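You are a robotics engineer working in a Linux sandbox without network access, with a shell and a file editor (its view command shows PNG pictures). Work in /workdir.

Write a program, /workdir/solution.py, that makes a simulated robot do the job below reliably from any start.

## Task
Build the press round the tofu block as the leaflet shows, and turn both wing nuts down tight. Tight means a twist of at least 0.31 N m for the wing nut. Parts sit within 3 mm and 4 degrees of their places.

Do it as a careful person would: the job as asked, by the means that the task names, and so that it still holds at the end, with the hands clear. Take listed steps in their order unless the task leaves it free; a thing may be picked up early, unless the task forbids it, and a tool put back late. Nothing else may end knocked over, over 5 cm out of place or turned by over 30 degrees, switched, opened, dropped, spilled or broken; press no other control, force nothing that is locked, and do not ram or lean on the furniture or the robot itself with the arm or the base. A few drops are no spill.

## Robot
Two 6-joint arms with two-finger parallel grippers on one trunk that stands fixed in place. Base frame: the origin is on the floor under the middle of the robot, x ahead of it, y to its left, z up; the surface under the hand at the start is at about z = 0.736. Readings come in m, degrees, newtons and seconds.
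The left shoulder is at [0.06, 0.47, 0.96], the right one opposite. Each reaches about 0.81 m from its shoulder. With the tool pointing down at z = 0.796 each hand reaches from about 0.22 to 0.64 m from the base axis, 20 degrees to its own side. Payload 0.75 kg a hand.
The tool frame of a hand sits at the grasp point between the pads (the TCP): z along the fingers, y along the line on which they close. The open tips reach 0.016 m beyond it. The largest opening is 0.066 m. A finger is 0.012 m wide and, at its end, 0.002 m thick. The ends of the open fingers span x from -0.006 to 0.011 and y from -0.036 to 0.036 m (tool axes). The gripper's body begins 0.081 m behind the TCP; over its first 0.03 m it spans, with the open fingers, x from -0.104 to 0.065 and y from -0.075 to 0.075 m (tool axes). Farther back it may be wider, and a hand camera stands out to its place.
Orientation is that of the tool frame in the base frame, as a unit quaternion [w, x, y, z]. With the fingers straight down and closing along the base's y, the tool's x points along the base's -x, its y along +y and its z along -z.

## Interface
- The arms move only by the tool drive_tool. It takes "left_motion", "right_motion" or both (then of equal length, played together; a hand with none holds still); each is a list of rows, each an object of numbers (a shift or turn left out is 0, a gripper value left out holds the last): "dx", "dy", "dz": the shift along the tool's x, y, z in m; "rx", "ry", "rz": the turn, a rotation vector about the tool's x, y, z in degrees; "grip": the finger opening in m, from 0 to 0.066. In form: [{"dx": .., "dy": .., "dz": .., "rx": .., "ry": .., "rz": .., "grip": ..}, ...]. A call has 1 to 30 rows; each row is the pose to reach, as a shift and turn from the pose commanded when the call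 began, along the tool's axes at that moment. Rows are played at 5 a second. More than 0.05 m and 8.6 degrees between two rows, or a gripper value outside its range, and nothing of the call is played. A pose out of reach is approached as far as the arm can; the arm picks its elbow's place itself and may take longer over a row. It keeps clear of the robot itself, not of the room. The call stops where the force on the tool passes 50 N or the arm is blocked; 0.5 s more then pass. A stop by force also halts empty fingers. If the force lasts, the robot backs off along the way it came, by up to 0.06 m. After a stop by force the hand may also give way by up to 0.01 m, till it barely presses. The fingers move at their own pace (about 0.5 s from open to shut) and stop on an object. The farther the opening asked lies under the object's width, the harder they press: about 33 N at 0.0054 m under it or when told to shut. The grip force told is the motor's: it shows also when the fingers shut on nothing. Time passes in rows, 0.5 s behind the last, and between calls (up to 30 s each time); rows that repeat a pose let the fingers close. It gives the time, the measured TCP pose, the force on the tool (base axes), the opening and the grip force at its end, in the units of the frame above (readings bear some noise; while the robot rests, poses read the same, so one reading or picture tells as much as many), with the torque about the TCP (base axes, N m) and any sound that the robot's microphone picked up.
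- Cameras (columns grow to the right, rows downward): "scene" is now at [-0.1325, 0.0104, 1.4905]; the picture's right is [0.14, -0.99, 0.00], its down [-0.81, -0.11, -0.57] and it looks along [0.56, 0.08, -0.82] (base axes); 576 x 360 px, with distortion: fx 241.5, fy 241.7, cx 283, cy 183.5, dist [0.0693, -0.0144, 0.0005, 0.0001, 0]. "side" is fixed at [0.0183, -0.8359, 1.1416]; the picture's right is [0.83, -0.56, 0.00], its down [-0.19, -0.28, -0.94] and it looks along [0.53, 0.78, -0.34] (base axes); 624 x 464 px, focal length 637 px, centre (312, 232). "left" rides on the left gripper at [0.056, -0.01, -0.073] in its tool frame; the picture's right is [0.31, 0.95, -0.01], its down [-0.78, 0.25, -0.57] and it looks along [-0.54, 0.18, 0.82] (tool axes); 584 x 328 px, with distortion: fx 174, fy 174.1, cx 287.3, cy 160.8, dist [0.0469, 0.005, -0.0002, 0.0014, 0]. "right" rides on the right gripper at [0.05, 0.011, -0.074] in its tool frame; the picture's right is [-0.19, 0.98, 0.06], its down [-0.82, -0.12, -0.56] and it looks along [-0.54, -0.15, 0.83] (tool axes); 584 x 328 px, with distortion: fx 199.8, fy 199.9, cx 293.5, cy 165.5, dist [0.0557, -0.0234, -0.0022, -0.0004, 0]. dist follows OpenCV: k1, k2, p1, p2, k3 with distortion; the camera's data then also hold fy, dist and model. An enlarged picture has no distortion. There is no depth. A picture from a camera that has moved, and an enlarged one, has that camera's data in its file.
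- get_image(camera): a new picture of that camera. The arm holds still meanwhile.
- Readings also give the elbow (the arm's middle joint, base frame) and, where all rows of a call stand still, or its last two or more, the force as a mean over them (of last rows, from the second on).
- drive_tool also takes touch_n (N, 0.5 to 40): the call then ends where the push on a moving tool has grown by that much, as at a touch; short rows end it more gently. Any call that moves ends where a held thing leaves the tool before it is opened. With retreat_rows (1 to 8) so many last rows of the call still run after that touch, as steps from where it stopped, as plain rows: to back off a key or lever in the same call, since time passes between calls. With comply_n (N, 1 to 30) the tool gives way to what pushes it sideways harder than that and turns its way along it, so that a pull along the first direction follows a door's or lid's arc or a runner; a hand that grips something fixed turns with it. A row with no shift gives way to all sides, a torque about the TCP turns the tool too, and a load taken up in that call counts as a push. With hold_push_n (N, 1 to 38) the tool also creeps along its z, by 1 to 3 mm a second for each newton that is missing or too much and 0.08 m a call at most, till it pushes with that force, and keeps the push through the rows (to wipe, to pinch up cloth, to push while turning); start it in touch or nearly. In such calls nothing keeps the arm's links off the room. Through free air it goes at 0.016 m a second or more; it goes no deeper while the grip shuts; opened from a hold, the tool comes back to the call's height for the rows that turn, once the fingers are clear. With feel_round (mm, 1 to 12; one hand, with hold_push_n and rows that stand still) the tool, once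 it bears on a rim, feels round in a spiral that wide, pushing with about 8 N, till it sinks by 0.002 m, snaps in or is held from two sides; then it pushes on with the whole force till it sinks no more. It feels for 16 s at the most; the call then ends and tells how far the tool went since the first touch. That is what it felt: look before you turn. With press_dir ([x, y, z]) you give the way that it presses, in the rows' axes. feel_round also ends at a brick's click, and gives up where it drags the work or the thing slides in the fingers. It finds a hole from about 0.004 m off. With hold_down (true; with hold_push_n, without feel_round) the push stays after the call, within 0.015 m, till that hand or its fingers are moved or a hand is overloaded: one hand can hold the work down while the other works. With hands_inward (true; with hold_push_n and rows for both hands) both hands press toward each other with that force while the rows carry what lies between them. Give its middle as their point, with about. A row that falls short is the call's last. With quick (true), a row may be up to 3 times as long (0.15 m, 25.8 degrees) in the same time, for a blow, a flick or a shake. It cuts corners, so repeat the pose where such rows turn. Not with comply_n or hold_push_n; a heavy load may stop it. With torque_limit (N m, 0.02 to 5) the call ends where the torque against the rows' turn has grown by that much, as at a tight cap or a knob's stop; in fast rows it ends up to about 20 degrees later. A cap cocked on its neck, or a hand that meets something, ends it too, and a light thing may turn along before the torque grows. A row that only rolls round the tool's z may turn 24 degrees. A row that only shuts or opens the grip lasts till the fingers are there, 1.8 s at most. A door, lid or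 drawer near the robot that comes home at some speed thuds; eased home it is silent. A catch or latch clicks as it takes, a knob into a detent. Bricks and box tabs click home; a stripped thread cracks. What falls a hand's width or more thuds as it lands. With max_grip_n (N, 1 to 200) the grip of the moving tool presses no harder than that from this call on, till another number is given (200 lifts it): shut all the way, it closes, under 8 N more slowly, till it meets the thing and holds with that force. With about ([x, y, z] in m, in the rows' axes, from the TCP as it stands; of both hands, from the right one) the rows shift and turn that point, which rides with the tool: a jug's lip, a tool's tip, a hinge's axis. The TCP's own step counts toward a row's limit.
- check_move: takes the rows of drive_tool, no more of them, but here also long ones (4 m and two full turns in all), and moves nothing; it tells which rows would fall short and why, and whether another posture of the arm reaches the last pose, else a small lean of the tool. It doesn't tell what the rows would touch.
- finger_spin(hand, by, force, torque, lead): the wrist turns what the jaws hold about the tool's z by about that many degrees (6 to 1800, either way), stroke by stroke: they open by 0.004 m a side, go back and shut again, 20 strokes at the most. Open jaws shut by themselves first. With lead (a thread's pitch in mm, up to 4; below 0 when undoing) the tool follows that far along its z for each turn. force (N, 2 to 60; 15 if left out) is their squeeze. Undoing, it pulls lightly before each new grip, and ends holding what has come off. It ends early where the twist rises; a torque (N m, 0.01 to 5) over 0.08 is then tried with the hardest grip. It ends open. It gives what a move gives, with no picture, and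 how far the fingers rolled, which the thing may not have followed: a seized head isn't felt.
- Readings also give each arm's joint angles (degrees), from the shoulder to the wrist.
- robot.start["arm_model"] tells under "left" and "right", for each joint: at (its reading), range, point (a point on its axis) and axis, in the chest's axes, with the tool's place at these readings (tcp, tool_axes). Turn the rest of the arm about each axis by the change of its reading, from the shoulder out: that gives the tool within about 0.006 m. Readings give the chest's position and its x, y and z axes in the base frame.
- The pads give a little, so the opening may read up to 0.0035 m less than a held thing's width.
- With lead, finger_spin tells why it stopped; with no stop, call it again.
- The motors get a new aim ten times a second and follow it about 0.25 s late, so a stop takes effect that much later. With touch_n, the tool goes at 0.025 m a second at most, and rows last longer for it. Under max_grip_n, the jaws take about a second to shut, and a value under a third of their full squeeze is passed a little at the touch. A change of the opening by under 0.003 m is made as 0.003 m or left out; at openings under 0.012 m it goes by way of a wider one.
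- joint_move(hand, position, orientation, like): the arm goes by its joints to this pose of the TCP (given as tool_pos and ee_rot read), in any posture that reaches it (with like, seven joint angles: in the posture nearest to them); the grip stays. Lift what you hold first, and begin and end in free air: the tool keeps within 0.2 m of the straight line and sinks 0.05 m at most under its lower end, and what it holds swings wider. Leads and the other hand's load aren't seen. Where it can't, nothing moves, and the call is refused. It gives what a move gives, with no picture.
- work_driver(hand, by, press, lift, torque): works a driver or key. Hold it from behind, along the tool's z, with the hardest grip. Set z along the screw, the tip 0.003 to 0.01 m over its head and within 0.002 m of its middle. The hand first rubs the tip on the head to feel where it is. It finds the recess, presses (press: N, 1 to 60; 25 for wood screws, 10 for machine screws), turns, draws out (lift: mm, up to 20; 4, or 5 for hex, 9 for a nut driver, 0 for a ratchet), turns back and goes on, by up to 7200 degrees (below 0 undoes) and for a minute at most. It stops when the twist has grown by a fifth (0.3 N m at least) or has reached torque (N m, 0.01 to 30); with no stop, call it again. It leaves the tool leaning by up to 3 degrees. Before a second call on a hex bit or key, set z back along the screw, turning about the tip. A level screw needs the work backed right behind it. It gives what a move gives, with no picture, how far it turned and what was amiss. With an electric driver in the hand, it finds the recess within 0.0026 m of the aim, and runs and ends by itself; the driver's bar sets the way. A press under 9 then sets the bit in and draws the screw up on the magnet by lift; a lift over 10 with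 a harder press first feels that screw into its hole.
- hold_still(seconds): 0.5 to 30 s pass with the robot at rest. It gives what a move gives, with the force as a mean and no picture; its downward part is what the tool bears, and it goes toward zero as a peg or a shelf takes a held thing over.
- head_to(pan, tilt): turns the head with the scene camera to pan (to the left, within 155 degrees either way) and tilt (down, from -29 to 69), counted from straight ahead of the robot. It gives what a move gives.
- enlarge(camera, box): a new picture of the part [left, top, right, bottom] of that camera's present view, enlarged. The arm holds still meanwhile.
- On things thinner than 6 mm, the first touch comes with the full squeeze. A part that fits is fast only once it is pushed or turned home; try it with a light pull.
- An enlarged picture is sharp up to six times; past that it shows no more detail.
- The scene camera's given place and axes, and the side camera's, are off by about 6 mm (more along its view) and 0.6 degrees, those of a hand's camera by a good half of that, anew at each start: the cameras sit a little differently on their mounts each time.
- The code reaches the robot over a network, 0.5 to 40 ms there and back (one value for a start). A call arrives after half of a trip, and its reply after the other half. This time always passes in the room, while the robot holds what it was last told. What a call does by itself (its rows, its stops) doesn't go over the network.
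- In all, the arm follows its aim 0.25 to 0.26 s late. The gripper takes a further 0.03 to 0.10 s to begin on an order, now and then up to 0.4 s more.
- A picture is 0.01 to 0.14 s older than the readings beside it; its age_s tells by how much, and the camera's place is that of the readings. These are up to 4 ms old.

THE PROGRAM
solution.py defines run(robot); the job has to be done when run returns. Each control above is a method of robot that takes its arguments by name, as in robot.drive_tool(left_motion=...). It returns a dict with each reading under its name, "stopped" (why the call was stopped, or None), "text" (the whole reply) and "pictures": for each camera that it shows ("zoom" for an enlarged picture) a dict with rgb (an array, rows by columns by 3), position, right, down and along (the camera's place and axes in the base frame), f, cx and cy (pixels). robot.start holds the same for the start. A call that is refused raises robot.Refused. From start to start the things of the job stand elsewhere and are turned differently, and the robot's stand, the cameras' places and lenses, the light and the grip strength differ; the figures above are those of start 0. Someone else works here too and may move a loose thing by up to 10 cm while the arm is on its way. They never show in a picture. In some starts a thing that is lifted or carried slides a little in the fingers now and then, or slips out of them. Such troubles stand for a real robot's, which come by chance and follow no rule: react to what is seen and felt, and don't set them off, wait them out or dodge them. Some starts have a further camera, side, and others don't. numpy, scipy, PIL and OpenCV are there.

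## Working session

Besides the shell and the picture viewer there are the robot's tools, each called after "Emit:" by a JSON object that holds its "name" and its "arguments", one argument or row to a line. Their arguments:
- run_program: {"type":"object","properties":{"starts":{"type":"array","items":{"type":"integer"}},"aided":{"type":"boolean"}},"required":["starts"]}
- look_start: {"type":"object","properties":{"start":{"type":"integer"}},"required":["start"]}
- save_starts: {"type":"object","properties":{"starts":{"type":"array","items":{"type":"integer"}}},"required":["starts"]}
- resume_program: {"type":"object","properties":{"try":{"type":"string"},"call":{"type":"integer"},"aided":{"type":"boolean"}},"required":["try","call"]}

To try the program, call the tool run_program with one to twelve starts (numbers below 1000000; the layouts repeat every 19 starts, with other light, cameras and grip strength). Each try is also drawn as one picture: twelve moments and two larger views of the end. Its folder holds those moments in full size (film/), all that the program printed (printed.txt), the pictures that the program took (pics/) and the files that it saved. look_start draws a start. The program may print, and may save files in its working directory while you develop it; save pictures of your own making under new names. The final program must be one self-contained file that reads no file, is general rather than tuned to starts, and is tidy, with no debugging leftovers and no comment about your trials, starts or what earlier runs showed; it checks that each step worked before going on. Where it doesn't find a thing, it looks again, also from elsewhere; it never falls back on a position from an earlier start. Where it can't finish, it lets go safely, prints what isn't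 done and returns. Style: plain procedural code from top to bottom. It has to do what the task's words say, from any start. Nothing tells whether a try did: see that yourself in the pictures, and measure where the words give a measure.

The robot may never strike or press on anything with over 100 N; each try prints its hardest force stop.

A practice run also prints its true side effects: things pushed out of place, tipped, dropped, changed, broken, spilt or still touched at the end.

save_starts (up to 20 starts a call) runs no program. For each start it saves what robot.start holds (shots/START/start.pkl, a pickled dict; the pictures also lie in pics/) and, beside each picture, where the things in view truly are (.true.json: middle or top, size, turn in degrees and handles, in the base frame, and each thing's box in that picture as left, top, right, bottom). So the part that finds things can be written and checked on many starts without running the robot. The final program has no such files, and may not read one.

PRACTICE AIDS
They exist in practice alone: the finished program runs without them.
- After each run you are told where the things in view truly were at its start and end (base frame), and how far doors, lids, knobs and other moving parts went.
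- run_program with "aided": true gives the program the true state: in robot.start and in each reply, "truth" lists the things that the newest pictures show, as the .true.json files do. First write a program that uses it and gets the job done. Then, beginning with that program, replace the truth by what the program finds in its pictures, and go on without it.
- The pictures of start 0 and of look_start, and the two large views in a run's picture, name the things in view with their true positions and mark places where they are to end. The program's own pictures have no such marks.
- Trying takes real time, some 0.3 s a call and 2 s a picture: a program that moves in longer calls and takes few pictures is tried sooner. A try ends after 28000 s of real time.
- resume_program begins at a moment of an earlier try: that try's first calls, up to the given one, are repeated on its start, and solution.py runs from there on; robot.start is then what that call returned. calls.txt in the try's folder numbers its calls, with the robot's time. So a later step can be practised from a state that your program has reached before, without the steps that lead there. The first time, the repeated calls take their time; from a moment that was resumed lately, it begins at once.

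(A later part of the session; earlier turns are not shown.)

```bash
cd /workdir && cat src/h_plan.py
```

```text
# ---------------------------------------------------------------- choosing grips and ways

# Ways to pinch a part, in mm: turns of the closing line, width, places along and across that line, heights of the
# fingertips, top of the faces.
PINCHES = {"tofu": [([0], 50, 0, (0, 10, 20, 32, 44), (12, 18, 24), 38)],
           "dish": [([90], 3, 71, (0, 12, 24), (6, 7.5), 12), ([0], 3, 39, (0, 28, 56), (6, 7.5), 12)],
           "narrow side": [([0], 12, 0, (0, 20, 40, 52), (7, 11), 20), ([90], 11.25, 79.4, (0,), (12.5, 14), 20)],
           "wide end": [([0], 12, 0, (0, 10, 20, 47), (26, 32), 40)],
           "wide side": [([0], 12, 0, (0, 20, 40, 52), (25, 30, 32), 40)],
           "narrow end": [([0], 12, 0, (0, 10, 20, 47), (7, 11), 20)],
           "plate": [([0], 24, 0, (0, 14, 27), (17, 22, 25), 33)],
           "bar": [([0], 28, 0, (0, 20, 45, 80, 108), (5, 9, 12), 18)],
           "collar": [(range(0, 180, 15), 21, 0, (0,), (4, 6), 10)],
           "nut": [([-20, 0, 20], 16, 0, (0,), (4, 6), 10), ([90], WING_SPAN, 0, (0,), (9,), 20),
                   ([0], WING, 0, (15, 17), (11,), 19)]}
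TILTS, LEANS = (0, 12, 24, 34, 42, 48), (0, 7, 15, 22, 29, 36, 42)
SAFE_OFFSET = {"tofu": 12, "plate": 25}
FINGERTIP = np.r_[2.7, 0, TIP] * MM


def both_signs(values):
    return sorted({sign * value for value in values for sign in (-1, 1)})


def combinations(*choices):
    return np.array(list(itertools.product(*choices)), float).T


def pinch_poses(tips, spin, tilt, lean, flip):
    """Tool poses with the fingertips at these points, tilted about the closing line and leaning across it."""
    poses = np.tile(np.eye(4), (len(spin), 1, 1))
    poses[:, :3, :3] = (Rotation.from_euler("ZYX", np.c_[spin, 180 + tilt, lean] * DEG)
                        * Rotation.from_rotvec(np.outer(flip * DEG, Z))).as_matrix()
    poses[:, :3, 3] = tips
    return poses @ shift(-FINGERTIP)


def grips_on(part):
    """Poses of the tool in the part's frame with their widths and costs. A board pinched askew settles square."""
    kind, size = part["kind"], part["shape"]["size"]
    families, safe = [], SAFE_OFFSET.get(kind, 45)
    for spins, width, aside, places, heights, top in PINCHES[kind]:
        side, place, tilt, lean, spin, height, flip = combinations(
            *(both_signs(values) for values in ((aside,), places, TILTS, LEANS if len(places) > 1 else (0,))),
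            spins, heights, (0, 180))
        tips = Rotation.from_rotvec(np.outer(spin * DEG, Z)).apply(np.c_[place, side, height]) * size
        depth = top - height - width / 2 * abs(np.tan(lean * DEG)) * np.cos(tilt * DEG) + 5 * abs(np.sin(tilt * DEG))
        cost = (0.6 * (tilt / 45) ** 2 + (lean / 10) ** 2 + np.minimum((place / safe) ** 2, 1.5)
                + 0.05 * (height - heights[0]) + 6 * ramp(depth, 6, 1) ** 2)
        balanced = (abs(place) < 1.2 * safe) & (kind != "dish") & ((lean == 0) | (kind != "tofu"))
        coaxial = shift(X * FINGERTIP * (width == WING_SPAN))
        families.append(subset(dict(
            pose=pinch_poses(tips, spin, tilt, lean, flip) @ coaxial,
            settled=pinch_poses(tips, spin, tilt, lean * (width not in (BOARD, WING)), flip) @ coaxial,
            placing=(tilt == 0) & (width == WING_SPAN) if kind == "nut" else balanced & (abs(lean) < 10),
            balanced=balanced, width=width * size + 0 * cost, depth=depth * size, cost=cost), depth > 1))
    grips = {name: np.concatenate([family[name] for family in families]) for name in families[0]}
    for failed in part.get("failed grips", ()):
        grips["cost"] += 0.6 * (abs(grips["pose"] - failed).max((1, 2)) < 0.05)
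    return grips


def subset(grips, which):
    return {name: values[which] for name, values in grips.items()}


def obstacles(cell, *but):
    """What a hand has to keep clear of. Guards keep it well off the tofu's top and out from under the bar."""
    guards = [dict(shape=cell["shapes"][part["kind"] + " guard"], pose=part["pose"])
              for part in cell["built"] if part["kind"] in ("tofu", "bar") and not among(part, but)]
    return [body for body in cell["parts"] + cell["fixtures"] if not among(body, but)] + guards


def reach_costs(arm, poses):
    joints = joints_for(arm, poses)
    costs = (ramp(joints[..., 2], 55 * DEG, 26 * DEG) ** 2 + ramp(joints[..., 4], 35 * DEG, 14 * DEG) ** 2
             + ramp(abs(joints[..., 5]), 150 * DEG, 168 * DEG) + 0.5 * ramp(joints[..., 1], 66 * DEG, 69 * DEG))
    return np.where(within_limits(joints), costs, np.inf)


def room_costs(arm, poses, openings, bodies, wanted):
    """What it costs that the hand has less than the wanted room; room under the fingertips counts threefold."""
    rooms = np.zeros(len(poses))
    for opening in np.unique(openings):
        own = poses[openings == opening]
        shape = gripper_shape(min(opening, OPEN), arm["mount"][:3, 3])
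        room = gaps(shape, own, bodies, wanted)
        tight = (room > 0) & (room < wanted)
        room[tight] = np.minimum(3 * room[tight], gaps(shape, shift(Z * 4 * MM) @ own[tight], bodies, wanted))
        rooms[openings == opening] = np.minimum(room, 3 * (lowest(shape, own) - TABLE))
    return np.where(rooms > 0, 4 * ramp(rooms, wanted, 0) ** 2, np.inf)


def hand_costs(arm, poses, openings, bodies, wanted, hover=HOVER):
    """How hard it is for the arm to come down to these poses with the wanted room round its hand; inf if it can't."""
    costs = np.maximum(reach_costs(arm, poses), reach_costs(arm, shift(Z * hover) @ poses))
    reached = np.isfinite(costs)
    costs[reached] += room_costs(arm, poses[reached], np.broadcast_to(openings, costs.shape)[reached], bodies, wanted)
    return costs


def openings_for(widths):
    return np.clip(widths + np.c_[[26, 16, 8]] * MM, 0.013, OPEN)


def pick_options(cell, arm, part, grips):
    """The grips by which the arm can take the part, each with its opening, the best first."""
    bodies = obstacles(cell, part) if part["kind"] == "dish" else obstacles(cell)
    openings = openings_for(grips["width"])
    costs = np.array([hand_costs(arm, part["pose"] @ grips["pose"], opening, bodies, 7 * MM) for opening in openings])
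    grips = dict(grips, cost=grips["cost"] + costs.min(0), opening=np.choose(costs.argmin(0), openings))
    return subset(grips, np.argsort(grips["cost"])[:np.isfinite(grips["cost"]).sum()])


def place_costs(cell, arm, part, aims, tools, widths):
    """For each aim (a pose for the part, and how far above it must hover) and grip, how hard it is to get there."""
    return np.array([hand_costs(arm, aim["pose"] @ tools, widths + 4 * MM, obstacles(cell, part), 5 * MM, aim["hover"])
                     for aim in aims])


def placing_grips(cell, arm, part, aims, grips):
    """The grips by which the arm can put the part in, the best first. It may swing a little between the fingers."""
    grips = subset(grips, grips["placing"])
    tools, firsts, same = np.unique(grips["settled"], axis=0, return_index=True, return_inverse=True)
    costs = [place_costs(cell, arm, part, aims, tools @ turn(Y * swing * DEG, FINGERTIP), grips["width"][firsts]).min(0)
             for swing in (0, -3, 3)]
    grips["cost"] = grips["cost"] + (costs[0] + np.isinf(costs[1:]).sum(0))[same.ravel()]
    return subset(grips, np.argsort(grips["cost"])[:np.isfinite(grips["cost"]).sum()])


def free_motions(cell, group, keep_clear=()):
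    """Motions over the table that would leave these parts at a free spot."""
    origin = group[0]["pose"][:3, 3]
    places = np.mgrid[0.28:0.66:0.025, -0.55:0.56:0.025, 0:1].reshape(3, -1).T + Z * origin[2]
    turns = [turn(Z * yaw * DEG, origin) for yaw in range(-90, 91, 15)]
    places = places[np.linalg.norm(places - origin, axis=1) < (0.75 if group[0]["kind"] == "nut" else 0.3)]
    motions = np.array([shift(place - origin) @ yaw for place in places for yaw in turns])
    for part in group:
        spots = motions @ part["pose"]
        far = (spots[:, 0, :3] @ part["shape"]["corners"].T).max(1) + spots[:, 0, 3]
        motions = motions[(far < 0.68) & (gaps(part["shape"], spots, obstacles(cell, *group) + list(keep_clear)) > 0.02)]
    return motions


def slide_track(origin, motions):
    """The motions on the way to these, for a slide in which the origin goes straight."""
    start = shift(origin)
    return np.array([[twist(whole * share, origin) for share in np.linspace(0, 1, 9)[1:]]
                     for whole in (difference(start, motion @ start) for motion in motions)]).reshape(-1, 8, 4, 4)


def staging_plan(cell, group, motions, onward):
    """The best way to give the parts one of these motions by the last of them; onward is what each motion costs."""
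    best, part = dict(cost=np.inf), group[-1]
    origin, others = group[0]["pose"][:3, 3], obstacles(cell, *group)
    shifts = (motions @ np.r_[origin, 1])[:, :3] - origin
    costs = onward + 3 * np.linalg.norm(shifts, axis=1) + 0.5 * (1 - motions[:, 0, 0])
    good = np.argsort(costs)[:600]
    tracks, costs = slide_track(origin, motions[good]) @ part["pose"], costs[good]
    room = gaps(part["shape"], tracks.reshape(-1, 4, 4), others).reshape(-1, 8)
    slides = room.min(1, initial=1) > min(8 * MM, gaps(part["shape"], [part["pose"]], others)[0])
    for arm in cell["arms"] if len(good) else []:
        options = pick_options(cell, arm, part, grips_on(part))
        for grip in (subset(options, number) for number in range(min(len(options["cost"]), 80))):
            tools = tracks @ [between(grip["pose"], grip["settled"], share) for share in np.linspace(0, 1, 9)[1:]]
            totals = grip["cost"] + costs + np.where(slides, 0, 0.7 if grip["balanced"] else np.inf)
            few = np.argsort(totals + reach_costs(arm, tools[:, -1]))[:8]
            if totals[few].min() < best["cost"]:
                on_way = hand_costs(arm, tools[few].reshape(-1, 4, 4), grip["opening"], others, 7 * MM).reshape(-1, 8)
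                sliding_too = slides[few] & (on_way.max(1) < on_way[:, -1] + 1 + grip["cost"])
                totals = grip["cost"] + costs[few] + np.where(
                    sliding_too, on_way.max(1), on_way[:, -1] + (0.7 if grip["balanced"] else np.inf))
                if totals.min() < best["cost"]:
                    best = dict(cost=totals.min(), arm=arm, part=part, grip=grip, group=group,
                                slide=sliding_too[totals.argmin()], tools=tools[few[totals.argmin()]],
                                spot=tracks[few[totals.argmin()], -1])
    return best


def with_dish(cell, part):
    """The part, and its dish if it lies on one."""
    return [part] + [dish for dish in parts_of(cell, "dish")
                     if part["kind"] == "tofu" and length((dish["pose"] - part["pose"])[:3, 3]) < 0.035]


def retake_costs(arm, part, grips, motions, others):
    """For each motion of the part, how hard it would be afterwards to take it by the best of these grips."""
    result = np.full(len(motions), np.inf)
    for number in range(min(len(grips["cost"]), 12)):
        tool, openings = part["pose"] @ grips["pose"][number], openings_for(grips["width"][number])[:, 0]
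        cost = grips["cost"][number] + room_costs(arm, np.array([tool] * 3), openings, [part], 7 * MM).min()
        open_yet = result > cost + reach_costs(arm, motions @ tool) + 0.3
        result[open_yet] = np.minimum(result[open_yet],
                                      cost + hand_costs(arm, motions[open_yet] @ tool, openings[0], others, 0.015))
    return result


def plan_transfer(cell, part, aims):
    """How to take the part: straight to one of its aims, or first to a spot where it can be gripped better."""
    group, grips = with_dish(cell, part), grips_on(part)
    placings = [(arm, placing_grips(cell, arm, part, aims, grips)) for arm in cell["arms"]]
    plans = [dict(cost=np.inf)]
    for arm, placing in placings:
        options = pick_options(cell, arm, part, placing)
        plans += [dict(cost=cost, arm=arm, part=part, grip=subset(options, 0)) for cost in options["cost"][:1]]
    detour = 2 if part["kind"] == "tofu" else 1.2
    if cheapest(plans)["cost"] > detour:
        motions = free_motions(cell, group)
        onward = [retake_costs(arm, part, placing, motions, obstacles(cell, *group)) for arm, placing in placings]
        plans.append(staging_plan(cell, group, motions, detour + np.min(onward, 0)))
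        if cheapest(plans)["cost"] > 8:
            above = motions @ shift(part["pose"][:3, 3] + Z * HOVER) @ turn(Y * np.pi)
            onward = np.min([reach_costs(arm, above) for arm in cell["arms"]], 0)
            onward[np.linalg.norm((above - part["pose"])[:, :2, 3], axis=1) < 0.05] = np.inf
            plans += [staging_plan(cell, group, motions, 8 + onward), drag_plan(cell, part)]
    return cheapest(plans)


def touch_poses(arm, spot, beyond=0):
    """Tool poses, reaching out from the shoulder, in which the shut fingers lie on that spot and so many mm beyond."""
    bearing = np.arctan2(*(spot - arm["shoulder"])[1::-1]) / DEG
    spin, tilt, flip = combinations(bearing + np.r_[-25, 0, 25], (10, 18, 25, 32, 39, 45, 52, 58), (0, 180))
    poses = pinch_poses(spot, spin, -tilt, 0 * tilt, flip) @ shift(Z * beyond * MM)
    poses[:, :3, 3] += poses[:, :3, 0] * np.where(poses[:, 2:3, 0] > 0, 5 + 0.37 * beyond, -5 - 0.2 * beyond) * MM
    return poses


def drag_plan(cell, part):
    """How to draw a part nearer without tipping it, with the shut fingers laid over a far edge of its top."""
    plans, others, shape = [], obstacles(cell, part), part["shape"]
    normals = unit(shape["face1"] + shape["face2"]) @ part["pose"][:3, :3].T
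    edges = carry_points(part["pose"], shape["core"]) + shape["radius"][:, None] * normals
    feet = edges[edges[:, 2] < edges[:, 2].min() + MM]
    for arm in cell["arms"]:
        inward = unit((arm["shoulder"] - centre_of(part)) * [1, 1, 0])
        steadiness = ((feet @ inward).max() - edges @ inward) / (edges[:, 2] - feet[0, 2] + 2 * MM)
        merits = normals @ (Z - inward) * (shape["trust"] == 1) * ramp(steadiness, 0.3, 1.1)
        spots = edges[merits >= 0.93 * merits.max()]
        for spot, aside in itertools.product(spots[len(spots) // 28::len(spots) // 14 + 1], (-30, 0, 30)):
            tools = touch_poses(arm, spot, 9)
            motion = shift(carry_points(turn(Z * aside * DEG), 0.06 * inward))
            costs = (hand_costs(arm, shift(Z * 6 * MM) @ tools, 0.0, others + [part], 4 * MM, 0.01)
                     + hand_costs(arm, motion @ tools, 0.0, others, 7 * MM, 0.015)) / 2
            costs += 9 + 3 * tools[:, 2, 2] + 0.3 * tools[:, 2, 0] + abs(aside) / 40
            costs += 4 * ramp(gaps(shape, [motion @ part["pose"]], others), 0.015, 0)
            plans.append(dict(cost=costs.min(), arm=arm, part=part, tool=tools[costs.argmin()], drag=motion))
    return cheapest(plans)


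def cheapest(plans):
    return min(plans, key=lambda plan: plan["cost"], default=dict(cost=np.inf))


def raised(arm, joints, level):
    """The joints with the tool lifted to that height over the table, drawn in where the reach needs it."""
    pose = shift(Z * max(0, TABLE + level - true_pose(arm, joints)[2, 3])) @ arm_frames(arm, joints)[-1]
    wrist = carry_points(pose, -HAND * Z) - arm["shoulder"]
    excess = max(0, length(wrist[:2]) - np.sqrt(0.601 ** 2 - wrist[2] ** 2))
    return np.clip(solve_joints(arm, shift(-unit(wrist * [1, 1, 0]) * excess) @ pose), LOWEST, HIGHEST)


def clear_path(cell, arm, goal):
    """The lowest way to these joints on which the hand and its load keep clear of everything."""
    hand = gripper_shape(max(arm["opening"], arm["grip"]), arm["mount"][:3, 3])
    loads = [(hand, np.eye(4))] + ([(arm["held"]["shape"], arm["hold"])] if arm["held"] else [])
    bodies = obstacles(cell, arm["held"])
    for level in np.arange(0.03, 0.31, 0.03):
        path = [raised(arm, arm["joints"], level), raised(arm, goal, level), goal]
        poses = np.array([true_pose(arm, joints) for joints in np.linspace(path[0], path[1], 30)])
        if all(min(gaps(shape, poses @ hold, bodies).min(), lowest(shape, poses @ hold).min() - TABLE) > 0.014
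               for shape, hold in loads):
            break
    return path


def travel(cell, arm, goal):
    follow(cell, [(arm, clear_path(cell, arm, goal))], 0.02 if arm["held"] else 0.03)
    forget_error(arm, LOCAL)


def parked_joints(arm):
    return solve_joints(arm, shift((0.26, 0.62 * np.sign(arm["shoulder"][1]), TABLE + 0.28)) @ turn(Y * np.pi))


def park(cell, *but):
    """Takes the arms out of the head's view and out of each other's way."""
    for arm in cell["arms"]:
        if not among(arm, but) and length(arm["joints"] - parked_joints(arm)) > 10 * DEG:
            travel(cell, arm, parked_joints(arm))
```

```bash
cd /workdir && cat src/i_steps.py src/j_base.py src/k_build.py
```

```text
# ---------------------------------------------------------------- taking a part and setting it down

def grip_force(part):
    return 9 if part["kind"] == "tofu" else 200


def part_ends(part):
    return np.array([-X, X]) * 0.8 * part["shape"]["corners"][:, 0].max()


def load_ends(arm):
    return carry_points(arm["hold"], part_ends(arm["held"]))


def see_load(cell, arm, factor=1):
    """Sees how the load sits in the fingers now; factor widens the search. Tells whether it was seen."""
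    part, tool = arm["held"], hand_pose(arm)
    if part["kind"] == "tofu":
        part["shape"] = finished(tofu_shape(np.clip(arm["opening"] / cell["size"], 40, 50)), cell["size"])
    part["pose"] = tool @ arm["hold"]
    spread = factor * np.r_[1.5 * MM, 0.5 * MM, 1.5 * MM, 1 * DEG, 2.5 * DEG, 0.7 * DEG]
    seen = arm["opening"] > 1.5 * MM and look(cell, arm, part, spread, tool[:3, :3], carry_points(tool, Z * 0.012))
    arm["hold"] = inverse(hand_pose(arm)) @ part["pose"]
    return seen


def look_at_lying(cell, arm, part, far, angle):
    """Sees where a part lies. Its turn doesn't show if it is round, and is then left as it was."""
    before = part["pose"]
    if not look(cell, arm, part, [far, far, 0, 0, 0, angle]):
        raise Failed(f"the {part['kind']} is not where it was")
    if part["kind"] == "collar":
        part["pose"] = shift(part["pose"][:3, 3] - before[:3, 3]) @ before


def close_round(cell, arm, part, grip, force):
    """Comes down from above the part and shuts the fingers on it."""
    goal, tips = part["pose"] @ grip["pose"], FINGERTIP + np.array([-Y, Y]) * grip["opening"] / 2
    for _ in range(2):
        line_up(cell, arm, shift(Z * min(grip["depth"] + 8 * MM, HOVER - 3 * MM)) @ goal, tips, 1.5 * MM)
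        step_to(cell, arm, shift(Z * 5 * MM) @ goal, tips)
        sink(cell, arm, goal, tips, 1.2 * MM)
        centre(cell, arm, goal, tips, 1.2 * MM, 0.5)
        miss = difference(hand_pose(arm), goal)
        if length(miss[:3]) < 4 * MM:
            break
    else:
        raise Failed(f"the fingers did not get round the {part['kind']}")
    set_grip(cell, arm, 0, force)
    print('   pick miss', miss / U6, 'opening', arm["opening"] / MM, 'of', grip["width"] / MM)
    if arm["opening"] < 0.8 * grip["width"] - 4 * MM:
        raise Failed(f"the fingers missed the {part['kind']}")
    arm.update(held=part, hold=inverse(hand_pose(arm)) @ part["pose"], taken_from=part["pose"])


def take_hold(cell, arm, part, grip, force):
    park(cell, arm)
    arm["grip"], cell["last grips"] = grip["opening"], [(part, grip["pose"])]
    travel(cell, arm, joints_for(arm, shift(Z * HOVER) @ part["pose"] @ grip["pose"]))
    look_at_lying(cell, arm, part, 3 * MM, 3 * DEG)
    if not len(pick_options(cell, arm, part, subset(grip, None))["cost"]):
        raise Failed(f"the {part['kind']} has shifted")
    close_round(cell, arm, part, grip, force)


def check_load(cell, arm, factor=1):
    """Looks at the load, and fails if it has slid so far that the fingers barely have it."""
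    if not see_load(cell, arm, factor):
        raise Failed(f"the {arm['held']['kind']} is not seen in the fingers")
    if carry_points(inverse(arm["hold"]), FINGERTIP)[2] > arm["shallowest"]:
        raise Failed(f"the {arm['held']['kind']} has slid in the fingers")


def pick_up(cell, arm, part, grip):
    take_hold(cell, arm, part, grip, grip_force(part))
    arm["hold"] = inverse(grip["settled"]) @ grip["pose"] @ arm["hold"]
    arm["shallowest"] = carry_points(grip["pose"], FINGERTIP)[2] + 0.5 * grip["depth"] + 2 * MM
    rise(cell, arm)
    forget_error(arm, LOCAL, 3)
    check_load(cell, arm, 2)


def let_go(cell, arm, hover=HOVER):
    """Opens the fingers as far as there is room, and draws them off along their faces."""
    part, pose = arm["held"], hand_pose(arm)
    if part:
        part.update(pose=pose @ arm["hold"], shape=cell["shapes"].get(part["kind"], part["shape"]))
    openings = np.clip(arm["opening"] + np.r_[9, 26, 16, 12, 7] * MM, 0.013, OPEN)
    set_grip(cell, arm, openings[room_costs(arm, np.array([pose] * 5), openings, obstacles(cell), 0.012).argmin()])
    arm["held"] = None
    print('      opened', arm['opening'] / MM)
    move_straight(cell, arm, shift(hover * (Z - pose[2, 1] * pose[:3, 1])) @ pose, 5 * MM)
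    forget_error(arm, LOCAL, 3)


def set_down(cell, arm, spot):
    goal, ends = spot @ inverse(arm["hold"]), load_ends(arm)
    travel(cell, arm, np.clip(joints_for(arm, shift(Z * HOVER) @ goal), LOWEST, HIGHEST))
    step_to(cell, arm, shift(Z * 8 * MM) @ goal, ends)
    sink(cell, arm, goal, ends)
    let_go(cell, arm)


def put_away(cell, arm, near):
    """Stands the load at a free spot near that pose, or the tofu on its dish; else puts it back where it was."""
    part = arm["held"]
    part["pose"] = near = level_pose(np.r_[near[:2, 3], TABLE], yaw_of(near))
    if part["kind"] == "tofu":
        spots = np.array([dish["pose"] @ level_pose(Z * DISH_FLOOR * MM, yaw)
                          for dish in parts_of(cell, "dish") for yaw in (0, np.pi)]).reshape(-1, 4, 4)
    else:
        spots = free_motions(cell, [part]) @ near
    costs = hand_costs(arm, spots @ inverse(arm["hold"]), arm["opening"] + 0.02, obstacles(cell, part), 7 * MM)
    costs += 30 * np.linalg.norm((spots - near)[:, :3, 3], axis=1) + 3 * np.linalg.norm((spots - near)[:, :3, 0], axis=1)
    spot = spots[costs.argmin()] if np.isfinite(costs).any() else arm["taken_from"]
    set_down(cell, arm, spot)
    part["pose"] = twist(difference(spot, part["pose"]) * [1, 1, 0, 0, 0, 1], spot[:3, 3]) @ spot


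def stage(cell, plan):
    """Slides or carries a part to another spot on the table."""
    arm, part, grip, spot = plan["arm"], plan["part"], plan["grip"], plan["spot"]
    if plan["slide"]:
        take_hold(cell, arm, part, grip, min(grip_force(part), 20))
        part.setdefault("home", part["pose"])
        offsets = [inverse(part["pose"]) @ other["pose"] for other in plan["group"]]
        follow(cell, [(arm, joints_for(arm, shift(Z * MM) @ plan["tools"]))], 6 * MM, False)
        let_go(cell, arm)
        set_poses(plan["group"], twist(difference(spot, part["pose"]) * [1, 1, 0, 0, 0, 1], spot[:3, 3]) @ spot @ offsets)
    else:
        pick_up(cell, arm, part, grip)
        put_away(cell, arm, spot)
    review(cell)


def press_on(cell, arm, part, tool):
    """Presses the shut fingertips on the part, in that pose of the tool."""
    park(cell, arm)
    arm["grip"], touch = 0.0, inverse(part["pose"]) @ tool
    travel(cell, arm, joints_for(arm, shift(Z * 0.015) @ tool))
    look_at_lying(cell, arm, part, 3 * MM, 3 * DEG)
    goal = part["pose"] @ touch
    line_up(cell, arm, shift(Z * 7 * MM) @ goal, [FINGERTIP], 1.5 * MM)
    sink(cell, arm, goal, [FINGERTIP], -2 * MM)
    step_to(cell, arm, hand_pose(arm), [FINGERTIP], False, 0.027 * length((goal[:3, 3] - arm["shoulder"])[:2]) ** 2)
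    print('   pressing', difference(goal, hand_pose(arm)) / U6, cell['robot'].last[arm['side'] + '_contact_force'])


def drag(cell, plan):
    arm, part = plan["arm"], plan["part"]
    press_on(cell, arm, part, plan["tool"])
    path = straight_path(arm, plan["drag"] @ hand_pose(arm))
    follow(cell, [(arm, path + np.eye(6)[1] * 1.2 * DEG)], 4 * MM, False)
    part["pose"] = plan["drag"] @ part["pose"]
    rise(cell, arm)
    review(cell)

# ---------------------------------------------------------------- bringing the base within reach

def rod_grip(cell, arm, poses):
    """The best grip low on the nearer rod for taking the base through these poses, and its cost."""
    base = cell["base"]
    end = np.sign(base["pose"][:3, 0] @ Y * arm["shoulder"][1])
    grips = pinch_poses(np.r_[end * ROD_X, 0, 45] * cell["size"],
                        *combinations(range(0, 360, 10), (25, 35, 45, 52), [0], (0, 180))) @ shift(Z * 8 * MM)
    costs = sum(hand_costs(arm, pose @ grips, 0.036, obstacles(cell, base) + [dict(base, pose=pose)], 0.012)
                for pose in poses)
    return grips[costs.argmin()], costs.min()


def base_track(cell, goal):
    return np.array([between(cell["base"]["pose"], goal, share) for share in np.linspace(0, 1, 9)])


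def best_stand(cell):
    """Where both arms reach over the base best, with the fewest parts in the way there."""
    base, options = cell["base"], []
    yaw = np.sign(yaw_of(base["pose"])) * 90 * DEG
    for y in np.arange(-0.07, 0.011, 0.005):
        track = base_track(cell, level_pose(cell["front"] + (0.126, y, 0), yaw))
        blockers = [part for part in cell["parts"][1:] if gaps(base["shape"], track[1:], [part]).min() < 8 * MM]
        options.append((len(blockers) + 30 * abs(y + 0.035), track, blockers))
    return min(options, key=lambda option: option[0])[1:]


def pull_base(cell):
    base = cell["base"]
    track, blockers = best_stand(cell)
    for part in blockers:
        group = with_dish(cell, part)
        motions = free_motions(cell, group, [dict(base, pose=pose) for pose in track])
        plan = staging_plan(cell, group, motions, 0)
        print('ASIDE', part['kind'], plan['cost'])
        if not np.isfinite(plan["cost"]):
            raise Failed(f"the {part['kind']} is in the base's way")
        stage(cell, plan)
    grips = []
    for arm in cell["arms"]:
        grip, cost = rod_grip(cell, arm, track[::2])
        if not np.isfinite(cost):
            raise Failed("the rods can't be reached")
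        grips.append(grip)
        arm["grip"] = 0.036
        travel(cell, arm, joints_for(arm, shift(Z * HOVER) @ base["pose"] @ grip))
        if not look(cell, arm, base, [3 * MM, 3 * MM, 0, 0, 0, 2 * DEG]):
            raise Failed("the base is not where it was")
        move_straight(cell, arm, base["pose"] @ grip, 8 * MM)
        set_grip(cell, arm, 0, 15)
    follow(cell, [(arm, joints_for(arm, track[1:] @ grip)) for arm, grip in zip(cell["arms"], grips)], 6 * MM, False)
    for arm, grip in zip(cell["arms"], grips):
        print(difference(hand_pose(arm), track[-1] @ grip) / U6)
    base["pose"] = shift(np.mean([difference(track[-1] @ grip, hand_pose(arm))[:3] * [1, 1, 0]
                                  for arm, grip in zip(cell["arms"], grips)], 0)) @ track[-1]
    for arm in cell["arms"]:
        set_grip(cell, arm, 0.036)
        rise(cell, arm)
    if not look(cell, cell["arms"][1], base, [6 * MM, 6 * MM, 0, 0, 0, 3 * DEG]):
        raise Failed("the base did not follow")
    cell["pulled"] = True


# ---------------------------------------------------------------- building the press

# In the leaflet's order: a part's places on the base (x, y, z in mm, and its turn), how far above them it starts to
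# engage, and the boards that it has to line up with.
STEPS = {"tofu": ([(0, 0, BED, 0)], 0, ()),
         "narrow side": ([(0, y, DECK, 0) for y in (-SIDE_Y, SIDE_Y)], 0, ()),
         "wide end": ([(x, 0, DECK, 90) for x in (-END_X, END_X)], 20, ("narrow side",)),
         "wide side": ([(0, y, DECK + 20, 0) for y in (-SIDE_Y, SIDE_Y)], 20, ("wide end",)),
         "narrow end": ([(x, 0, DECK + 40, 90) for x in (-END_X, END_X)], 20, ("wide side",)),
         "plate": ([(0, 0, BED + TOFU, 0)], 18, ("wide side", "narrow end")),
         "bar": ([(0, 0, BED + TOFU + PLATE, 0)], 40, ()),
         "collar": ([(x, 0, BED + TOFU + PLATE + BAR, 0) for x in (-ROD_X, ROD_X)], 22, ()),
         "nut": ([(x, 0, BED + TOFU + PLATE + BAR + COLLAR, 0) for x in (-ROD_X, ROD_X)], 12, ())}
TOLERANCES = {"tofu": 1.8 * MM, "narrow side": 1.3 * MM, "wide end": 2 * MM}


def free_places(cell, kind):
    return [place for place in STEPS[kind][0] if all(part["place"] != place for part in cell["built"])]


def place_pose(cell, place):
    return cell["base"]["pose"] @ level_pose(np.array(place[:3]) * cell["size"], place[3] * DEG)


def seat_pose(cell, kind, place):
    """Where a part is lowered. This follows the boards that are there; the first boards land clear of the bed."""
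    seat = shift(outward(cell, place) * 2 * MM * (kind == "narrow side")) @ place_pose(cell, place)
    posts = carry_points(cell["base"]["pose"], np.array(box_corners((-END_X, -SIDE_Y, 0), (END_X, SIDE_Y, 0))[::2])
                         * cell["size"]) * [1, 1, 0] + Z * seat[2, 3]
    rates, moves = [], []
    for board in (part for part in cell["built"] if part["kind"] in STEPS[kind][2]):
        own = place_pose(cell, board["place"])
        motion = twist(offset_from(board["pose"], own), own[:3, 3])
        for post in posts:
            on_board, on_seat = (abs(carry_points(inverse(pose), post)[1]) < 5 * MM for pose in (own, seat))
            if on_board and (on_seat or kind == "plate"):
                rates.append(np.c_[X, Y, np.cross(Z, post - seat[:3, 3])][:2])
                moves.append((carry_points(motion, post) - post)[:2])
    if rates:
        x, y, yaw = np.linalg.lstsq(np.concatenate(rates), np.concatenate(moves))[0]
        seat = twist(np.r_[x, y, 0, 0, 0, yaw], seat[:3, 3]) @ seat
    return seat


def aims_for(cell, kind):
    """The ways in which a part may be put into a free place, each with a cost."""
    turns = [turn(Z * yaw * DEG) for yaw in range(0, 360, {"collar": 90, "nut": 30}.get(kind, 180))]
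    return [dict(place=place, turn=yaw, pose=place_pose(cell, place) @ yaw, hover=approach(cell, kind, place)[0, 2])
            for place in free_places(cell, kind) for yaw in turns]


def outward(cell, place):
    return cell["base"]["pose"][:3, :3] @ unit(np.r_[place[:2], 0])


def approach(cell, kind, place):
    """The shifts from a seat at which a part stops on its way in. The lowest boards come down wide of the tofu."""
    entry = STEPS[kind][1]
    stops = [(52, 9), (entry + 10, 4)] if place[2] == DECK else [(entry + 18, 0), (entry + 9, 0)]
    return np.array(stops + [(entry + 3, 0)]) @ [Z, outward(cell, place)] * cell["size"]


def lower_into(cell, arm, pose, height):
    """Lowers the load to that height over the pose. Where it catches, it is rubbed round, lifted and tried again.

    A wide end is not rubbed, as that would roll the loose boards under it over.
    """
    goal, ends = pose @ inverse(arm["hold"]), load_ends(arm)
    aim = goal
    for offset in np.r_[np.zeros((3, 3)), ring_ways(4)[[0, 2, 1, 3]] * 1.2 * MM, [0 * Z]]:
        caught = sink(cell, arm, aim, ends, height + 0.5 * MM)
        if caught < height + 2.5 * MM:
            return True
        steer(cell, arm, goal, ends, 0, 1.2 * MM * (arm["held"]["kind"] != "wide end"))
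        print('      rub', difference(goal, hand_pose(arm)) / U6)
        if height_over(arm, goal, ends) > caught - 1.5 * MM:
            aim = shift(offset) @ goal
            line_up(cell, arm, shift(Z * (caught + 2.5 * MM)) @ aim, ends, 0.8 * MM, False)
    return False


def best_aim(cell, arm, width):
    part = arm["held"]
    aims = aims_for(cell, part["kind"])
    costs = place_costs(cell, arm, part, aims, inverse(arm["hold"])[None], width)[:, 0]
    if not np.isfinite(costs.min()):
        raise Failed(f"the {part['kind']} sits badly in the fingers")
    if part["kind"] == "nut":
        costs += [0.5 * joints_for(arm, aim["pose"] @ inverse(arm["hold"]))[5] for aim in aims]
    print('   aim', aims[costs.argmin()]['place'], costs.min())
    return aims[costs.argmin()]


def bring_over(cell, arm, aim, stops):
    """Takes the load to one stop over its seat after the other, by sight."""
    for stop in stops:
        check_load(cell, arm)
        seat = seat_pose(cell, arm["held"]["kind"], aim["place"]) @ aim["turn"]
        line_up(cell, arm, shift(stop) @ seat @ inverse(arm["hold"]), load_ends(arm),
                0.7 * MM + 0.15 * length(stop - stops[-1]))
    return seat


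def settle(cell, arm, place):
    """Slides the load, which rests on its seat, exactly into its place and lets go. Checks that it sits there."""
    part = arm["held"]
    kind = part["kind"]
    if kind in TOLERANCES and see_load(cell, arm):
        goal = turned_like(place_pose(cell, place), part["pose"]) @ inverse(arm["hold"])
        if abs(level_misses(arm, goal, load_ends(arm))).max() > 3.5 * MM:
            step_to(cell, arm, goal, load_ends(arm), False)
        centre(cell, arm, goal, load_ends(arm), 0.45 * TOLERANCES[kind], 1)
    let_go(cell, arm, 0.055)
    if not look(cell, arm, part, np.r_[[1.5 * MM] * 3, 2 * DEG, DEG, DEG], part["pose"][:3, :3]):
        raise Failed(f"the {kind} is not in its place")
    seat = place_pose(cell, place)
    offset = offset_from(part["pose"], seat)
    print('   PLACED', kind, offset / U6)
    if carry_points(part["pose"], part_ends(part))[:, 2].max() > seat[2, 3] + 3 * MM or length(offset[:3]) > 0.015:
        raise Failed(f"the {kind} does not sit down in its place")
    part.update(place=place, pose=twist(offset * [1, 1, 0, 0, 0, 1], seat[:3, 3]) @ seat)


def seat_part(cell, arm, aim, seat):
    """Lowers the load into the seat, draws it to the true place once it has engaged, and sets it down there."""
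    if STEPS[arm["held"]["kind"]][2]:
        if not lower_into(cell, arm, seat, 5.5 * MM):
            return False
        seat = place_pose(cell, aim["place"]) @ aim["turn"]
        centre(cell, arm, seat @ inverse(arm["hold"]), load_ends(arm), 1.2 * MM, 0.5)
    if not lower_into(cell, arm, seat, 0):
        return False
    settle(cell, arm, aim["place"])
    return True


def put_in(cell, arm, grip):
    part = arm["held"]
    aim = best_aim(cell, arm, grip["width"])
    stops = approach(cell, part["kind"], aim["place"])
    travel(cell, arm, joints_for(arm, shift(stops[0]) @ aim["pose"] @ inverse(arm["hold"])))
    for _ in range(2):
        seat = bring_over(cell, arm, aim, stops[1:])
        if start_nut(cell, arm, aim) if part["kind"] == "nut" else seat_part(cell, arm, aim, seat):
            cell["built"].append(part)
            return
    raise Failed(f"the {part['kind']} does not go into its place")


def astray(cell, part):
    """How far the farther end of a built part is from its place."""
    seat, ends = turned_like(place_pose(cell, part["place"]), part["pose"]), part_ends(part)
    return np.linalg.norm(carry_points(part["pose"], ends) - carry_points(seat, ends), axis=1).max()


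def unbuild(cell, part):
    """Counts the part and all that rests on it as not built. Tells whether that can be, which a nut on top forbids."""
    later = list(STEPS)[list(STEPS).index(part["kind"]) + 1:]
    on_top = [other for other in cell["built"] if other["kind"] in later
              and (part["kind"] != "collar" or other["place"][0] == part["place"][0])]
    free = all(other["kind"] != "nut" for other in on_top)
    cell["built"] = [other for other in cell["built"] if not (free and among(other, on_top + [part]))]
    return free


def inspect(cell):
    """Measures the press part by part, with the arms away. A part that has left its place is looked for."""
    park(cell)
    base, press = cell["base"], press_parts(cell)
    views = [scene_view(cell, carry_points(base["pose"], 1.1 * base["shape"]["corners"]))]
    if not refit(cell, views, press, 2 * MM, 1.5 * DEG):
        raise Failed("the press is not where it was")
    fit(views, press, [sliding(part, 0.7 * MM, 0.6 * DEG) for part in press], loose_parts(cell))
    for part in [part for part in cell["built"][::-1] if part["match"] < 0.8 and part["seen"] > 40]:
        faint, angle = part["match"] < 0.5, 15 if part["kind"] == "nut" else 1.5
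        print('  DOUBT', part['kind'], part['match'], part['seen'])
        if not refit(cell, views, [part], 2 * MM, angle * DEG) and faint and unbuild(cell, part):
            cell["parts"] = [other for other in cell["parts"] if other is not part]
            raise Failed(f"the {part['kind']} has left its place")


def best_grip(cell, part, which):
    """The best plan for taking the part where it is by a grip with that property."""
    grips, plans = grips_on(part), []
    for arm in cell["arms"]:
        options = pick_options(cell, arm, part, subset(grips, grips[which]))
        plans += [dict(cost=cost, arm=arm, grip=subset(options, 0)) for cost in options["cost"][:1]]
    return cheapest(plans)


def straighten(cell):
    """Measures the press, and sets right the lowest parts for as long as nothing holds them in their places."""
    for lap in range(4):
        inspect(cell)
        print('  INSPECT', *['%s %.2f %s' % (p['kind'][::7], p['match'], (offset_from(p['pose'], place_pose(cell, p['place'])) / U6)[[0, 1, 5]]) for p in cell['built']])
        movable = cell["built"][:3] if len(cell["built"]) < 5 else cell["built"][:1] * (len(cell["built"]) == 5)
        strays = [part for part in movable if astray(cell, part) > TOLERANCES[part["kind"]] * (1 + 0.2 * lap)]
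        plan = best_grip(cell, strays[0], "placing") if strays else dict(cost=np.inf)
        if not np.isfinite(plan["cost"]):
            return
        print('ADJUST', strays[0]['kind'], '%.1f' % plan['cost'], plan['arm']['side'], gd(plan['grip']))
        take_hold(cell, plan["arm"], strays[0], plan["grip"], grip_force(strays[0]))
        settle(cell, plan["arm"], strays[0]["place"])


def clear_press(cell):
    """Takes off whatever lies on the press without being in a place, from the top down."""
    for part in sorted(loose_parts(cell), key=lambda part: -centre_of(part)[2]):
        if centre_of(part)[2] > TABLE + DECK * MM and gaps(part["shape"], [part["pose"]], press_parts(cell))[0] < 0.025:
            plan = best_grip(cell, part, "balanced")
            if not np.isfinite(plan["cost"]):
                raise Failed(f"the {part['kind']} can't be taken off the press")
            print('CLEAR', part['kind'], '%.1f' % plan['cost'], plan['arm']['side'], gd(plan['grip']))
            pick_up(cell, plan["arm"], part, plan["grip"])
            put_away(cell, plan["arm"], part["pose"])


def build_in(cell, kind):
    clear_press(cell)
    straighten(cell)
    for _ in range(5):
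        aims = aims_for(cell, kind)
        plan = cheapest(plan_transfer(cell, part, aims) for part in parts_of(cell, kind) if not among(part, cell["built"]))
        if not np.isfinite(plan["cost"]):
            raise Failed(f"no hand can take the {kind} where it is")
        print('PLAN', plan['part']['kind'], '%.1f' % plan['cost'], plan['arm']['side'], gd(plan['grip']) if 'grip' in plan else 'DRAG', (plan['slide'], difference(plan['part']['pose'], plan['spot']) / U6) if 'spot' in plan else '')
        if "drag" in plan:
            drag(cell, plan)
        elif "spot" in plan:
            stage(cell, plan)
        else:
            pick_up(cell, plan["arm"], plan["part"], plan["grip"])
            put_in(cell, plan["arm"], plan["grip"])
            return
    raise Failed(f"the {kind} could not be brought within reach")
```

```bash
cd /workdir && cat o.sh; cat nl.sh; cat /tmp/n.py; cat /tmp/s.py; cat devlog.py; W=200 ./o.sh 027_start20 | head -40
```

```text
# o.sh run_start [from-pattern-call] : condensed out.txt
sed -e 's/views [0-9. ]*hand \[[^]]*\]//' -e 's/  */ /g' -e 's/\[ /[/g' -e 's/\. / /g' -e 's/np.True_/slide/;s/np.False_/carry/;s/array//' runs/$1/out.txt | cut -c1-${W:-170}
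W=2000 ./o.sh $1 | sed -n '/STROKE/,$p' | grep -E "STROKE|WIND|Trouble|STOP|TRUE|pressing|DISH" | sed -e 's/STOP drive_tool stopped in//' -e 's/; the commanded.*//' -e 's/: the torque grew.*/ TQ/' -e 's/ STROKE//' | uniq | awk '/^ t[0-9]/{printf "%s |", $0; next} /WIND/&&NF>19{printf "%s %s %s %s ..",$1,$2,$4,$6; for(i=NF-10;i<=NF;i++) printf " %s",$i; print ""; next} {print}'
T0=time.time(); _next_step=next_step
def next_step(cell):
    if time.time()-T0>2400: raise RuntimeError("dev time")
    return _next_step(cell)
def run(robot):
    import traceback
    global straighten
    for k in ('narrow side','wide end','wide side','narrow end'): del STEPS[k]
    STEPS['plate']=(STEPS['plate'][0],0,()); straighten=inspect
    for k in ('narrow side board','wide end board','wide side board','narrow end board'): del KIND[k]
    cell=None
    try: cell=begin(robot); work(cell); inspect(cell); save(cell); truth(cell,say)
    except Exception as e: print(traceback.format_exc()); say('EXC',repr(e)[:200])
    say('built',cell and len(cell['built']),'next',cell and _next_step(cell) and _next_step(cell)[0].__name__,'real %.0f'%(time.time()-T0),'troubles',open('out.txt').read().count('Trouble'))
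T0=time.time(); _next_step=next_step
def next_step(cell):
    if time.time()-T0>3600: raise RuntimeError("dev time")
    return _next_step(cell)
def run(robot):
    import traceback
    cell=None
    try: cell=begin(robot); work(cell); inspect(cell); save(cell); truth(cell,say)
    except Exception as e: print(traceback.format_exc()); say('EXC',repr(e)[:200])
    say('built',cell and len(cell['built']),'next',cell and _next_step(cell) and _next_step(cell)[0].__name__,'real %.0f'%(time.time()-T0),'troubles',open('out.txt').read().count('Trouble'))
import pickle, time
np.set_printoptions(suppress=True, linewidth=200, precision=1)
U6=np.r_[[MM]*3,[DEG]*3]
class Log:
    def __init__(s, robot):
        s.robot=robot; s.start=robot.start; s.Refused=robot.Refused; s.n=globals().get('CALL',0); s.last=None
        s.f=open('log.pkl','wb'); s.rec('start',{},robot.start)
    def rec(s,name,kw,r):
        r=dict(r); r['n']=s.n; r['pictures']={k:{a:b for a,b in v.items() if a!='rgb'} for k,v in r.get('pictures',{}).items()}
        pickle.dump((name,kw,r),s.f); s.f.flush()
    def __getattr__(s,name):
        if name.startswith('__'): raise AttributeError(name)
        def f(**kw):
            s.n+=1
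            r=getattr(s.robot,name)(**kw); s.rec(name,kw,r)
            if 'time' in r: s.last=r
            if r.get('stopped'): print('  [%d] STOP'%s.n,name,r['stopped'])
            snd=[k+': '+str(v) for k,v in r.items() if 'sound' in k.lower() or 'heard' in k.lower() or 'out of reach' in k]
            if snd: print('  [%d]'%s.n,snd)
            return r
        return f
import zlib, base64, builtins
_OUT=open('out.txt','w')
def print(*a): builtins.print(*a,file=_OUT,flush=True)
def say(*a): print(*a); builtins.print(*a)
_fit_hand=fit_hand; ROB=[None]; _make_view=make_view
def make_view(picture,grey,pose):
    v=_make_view(picture,grey,pose); v['grey']=grey; return v
def _overlay(view,bodies,others):
    im=cv2.resize(view['rgb'],None,fx=2,fy=2,interpolation=cv2.INTER_CUBIC)
    s=visible_samples(view,list(bodies),list(others)+view.get('hiding',[]),5)
    for p,c in zip(s['pixel'],s['crease']):
        q=((p+0.5)*2-0.5).round().astype(int)
        im[max(q[1],0):q[1]+2,max(q[0],0):q[0]+2]=(0,255,255) if c else (255,0,255)
    return im
def fit_hand(arm,own,other,bodies,freedoms,others=()):
    P=true_pose(arm,own[0]['joints']); r=_fit_hand(arm,own,other,bodies,freedoms,others)
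    if freedoms:
        n=ROB[0].n; t=freedoms[-1]['members'][0]
        for i,v in enumerate(own+other): cv2.imwrite('look%03d_%d.jpg'%(n,i),_overlay(v,bodies,others)[...,::-1])
        print('  [%d] look'%n,t['kind'],'m %.2f/%d'%(t['match'],t['seen']),'views',*['%.2f'%v['match'] for v in own+other],'hand',(difference(P,r[0])/U6).round(1),'moved',(freedoms[-1]['basis']@freedoms[-1]['amount']/U6).round(1))
    return r
KIND={'tofu block':'tofu','narrow side board':'narrow side','wide end board':'wide end','wide side board':'wide side','narrow end board':'narrow end','pressing plate':'plate','cross bar':'bar','press collar':'collar','wing nut':'nut'}
def truth(cell,out=None):
    if 'truth' not in cell['robot'].start: return
    T=cell['robot'].get_image(camera='scene')['truth']; b=[t for t in T if t['name']=='press base']
    if not b: return
    B=inverse(level_pose(np.r_[b[0]['centre'][:2],b[0]['foot_top_z'][0]],b[0]['yaw']*DEG)); r=[]
    for t in T:
        k=KIND.get(t['name']); p=carry_points(B,np.r_[t['centre'][:2],t['foot_top_z'][0]])
        if k and abs(p[0])<.135 and abs(p[1])<.075:
            d,pl=min((((p-np.array(pl[:3])*cell['size'])/MM,pl) for pl in STEPS[k][0]),key=lambda d:length(d[0])); a=wrap(t['yaw']-b[0]['yaw']-pl[3],180)*(k not in('nut','collar'))
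            r.append(''.join(w[0] for w in k.split())+(' %.1f'%length(d) if length(d)<2.3 and abs(a)<3 else ' !(%.1f %.1f %.1f %.0f)'%(*d,a)))
    (out or print)('   TRUE yaw',b[0]['yaw'],*r)
def save(cell):
    truth(cell)
    c={k:v for k,v in cell.items() if k not in('robot','shapes')}; sh=[p.pop('shape') for p in cell['parts']]
    c['sizes']=[s['size'] for s in sh]
    open('cell%03d.pkl'%cell['robot'].n,'wb').write(pickle.dumps(c)); print('  checkpoint',cell['robot'].n)
    for p,s in zip(cell['parts'],sh): p['shape']=s
def reshape(cell):
    cell['shapes']=part_shapes(cell['size'])
    for p,s in zip(cell['parts'],cell['sizes']): p['shape']=finished(dish_shape(),s) if p['kind']=='dish' else cell['shapes'][p['kind']]
def begin(robot):
    robot=ROB[0]=Log(robot)
    if 'STATE' in globals():
        cell,pics=pickle.loads(zlib.decompress(base64.b64decode(STATE))); cell['robot']=robot; reshape(cell)
        robot.start=dict(robot.start,pictures={k:dict(v,rgb=np.zeros(v['rgb'],np.uint8)) for k,v in pics.items()})
        return cell
    cell=survey(robot); save(cell); return cell
def gd(g):
    P=g['pose']; z=P[:3,2]; return 'at %s tilt %.0f lean %.0f w%.0f o%.0f'%((carry_points(P,[.0027,0,.016])/MM).round(),np.arctan2(z[0],-z[2])/DEG,np.arcsin(z[1])/DEG,g['width']/MM,g['opening']/MM)
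 dish [0.93, 0.96, 0.95, 0.96, 0.97, 0.93, 0.96, 0.9, 0.93, 0.9]
 TRUE yaw -101.0
 checkpoint 32
 [35] look base m 0.94/497 moved [0.1 -0.1 0 0 0 0.1]
 [40] look base m 0.95/299 moved [1.1 -0.3 0 0 0 -0.6]
[-4.2 -0.9 1 -0.4 0.2 -0.3]
[-2 0.9 2.4 -0.2 -0.1 0.4]
 [50] look base m 0.97/290 moved [0.3 -0.3 0 0 0 -1 ]
 TRUE yaw -91.0
 checkpoint 51
PLAN dish 10.0 right at [-28 39 8.] tilt 24 lean -22 w3 o13 (slide, ([-153.7, -36.9, 0 , 0 , 0 , 15 ]))
 [58] look dish m 0.97/136 moved [-0.2 0.2 0 0 0 -0.7]
 centre [-0.4 0.1 1.3 0.2 0.3 0.1] 0.5
 sink 3.8 [1 -0.9 5.5 -0 -0.1 -0.2]
 sink 1.6 [1.1 -0.1 5.7 0.2 -0.4 0.1]
 centre [1.1 -0.1 5.7 0.2 -0.4 0.1] 1.2
 centre [-0.3 -0.2 5.1 0 -0 0.2] 0.4
 centre [0.2 0.3 -0.9 0.3 0 -0.1] 0.4
 sink 5.1 [1.1 -0.5 7.1 0.1 -0.4 -0.1]
 sink 2.9 [1.6 -0.5 6.8 0.2 -0.6 -0.2]
 centre [1.6 -0.5 6.8 0.2 -0.6 -0.2] 1.9
 centre [-0.6 -0.3 4.6 0.3 0 -0 ] 0.7
Trouble: the fingers did not get round the dish.
 review dish 0.95 [1.6 -0.2 -0.6]
PLAN dish 9.9 right at [-28 39 8.] tilt 24 lean -22 w3 o13 (slide, ([-120.5, -38.6, 0 , 0 , 0 , -60 ]))
 [79] look dish m 0.86/136 moved [-1.7 0.4 0 0 0 0.6]
 [79] look dish m 0.87/136 moved [-1.8 0.4 0 0 0 0.8]
 centre [0.7 -1 -0.1 -0.4 -0.1 -0.3] 1.4
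 sink 1.0 [-1.2 -0.4 1.1 -0.4 0.2 0.2]
 centre [-1.2 -0.4 1.1 -0.4 0.2 0.2] 1.4
 centre [1.1 -0.4 1.8 -0.2 -0.5 -0.1] 1.4
 centre [-0.9 -0.4 0.8 -0.3 0.1 0.1] 1.1
 pick miss [0.9 0.4 -0.8 0.3 -0.1 -0.1] opening 3.2 of 3.0300000000000007
 [86] STOP drive_tool stopped in row 20 (right hand): the held thing left the tool; the commanded pose is now the measured one
Trouble: stopped in row 20 (right hand): the held thing left the tool; the commanded pose is now the measured one.
 opened 25.9
 review tofu 0.29 [0 0 0.] LOST dish 0.34 [0 0 0.]
 search tofu [('0.49', ([768., -52., 740.])), ('0.49', array([767., 95., 740.]))]
Trouble: no hand can take the tofu where it is.
 review dish 0.31 [0 0 0.]
```

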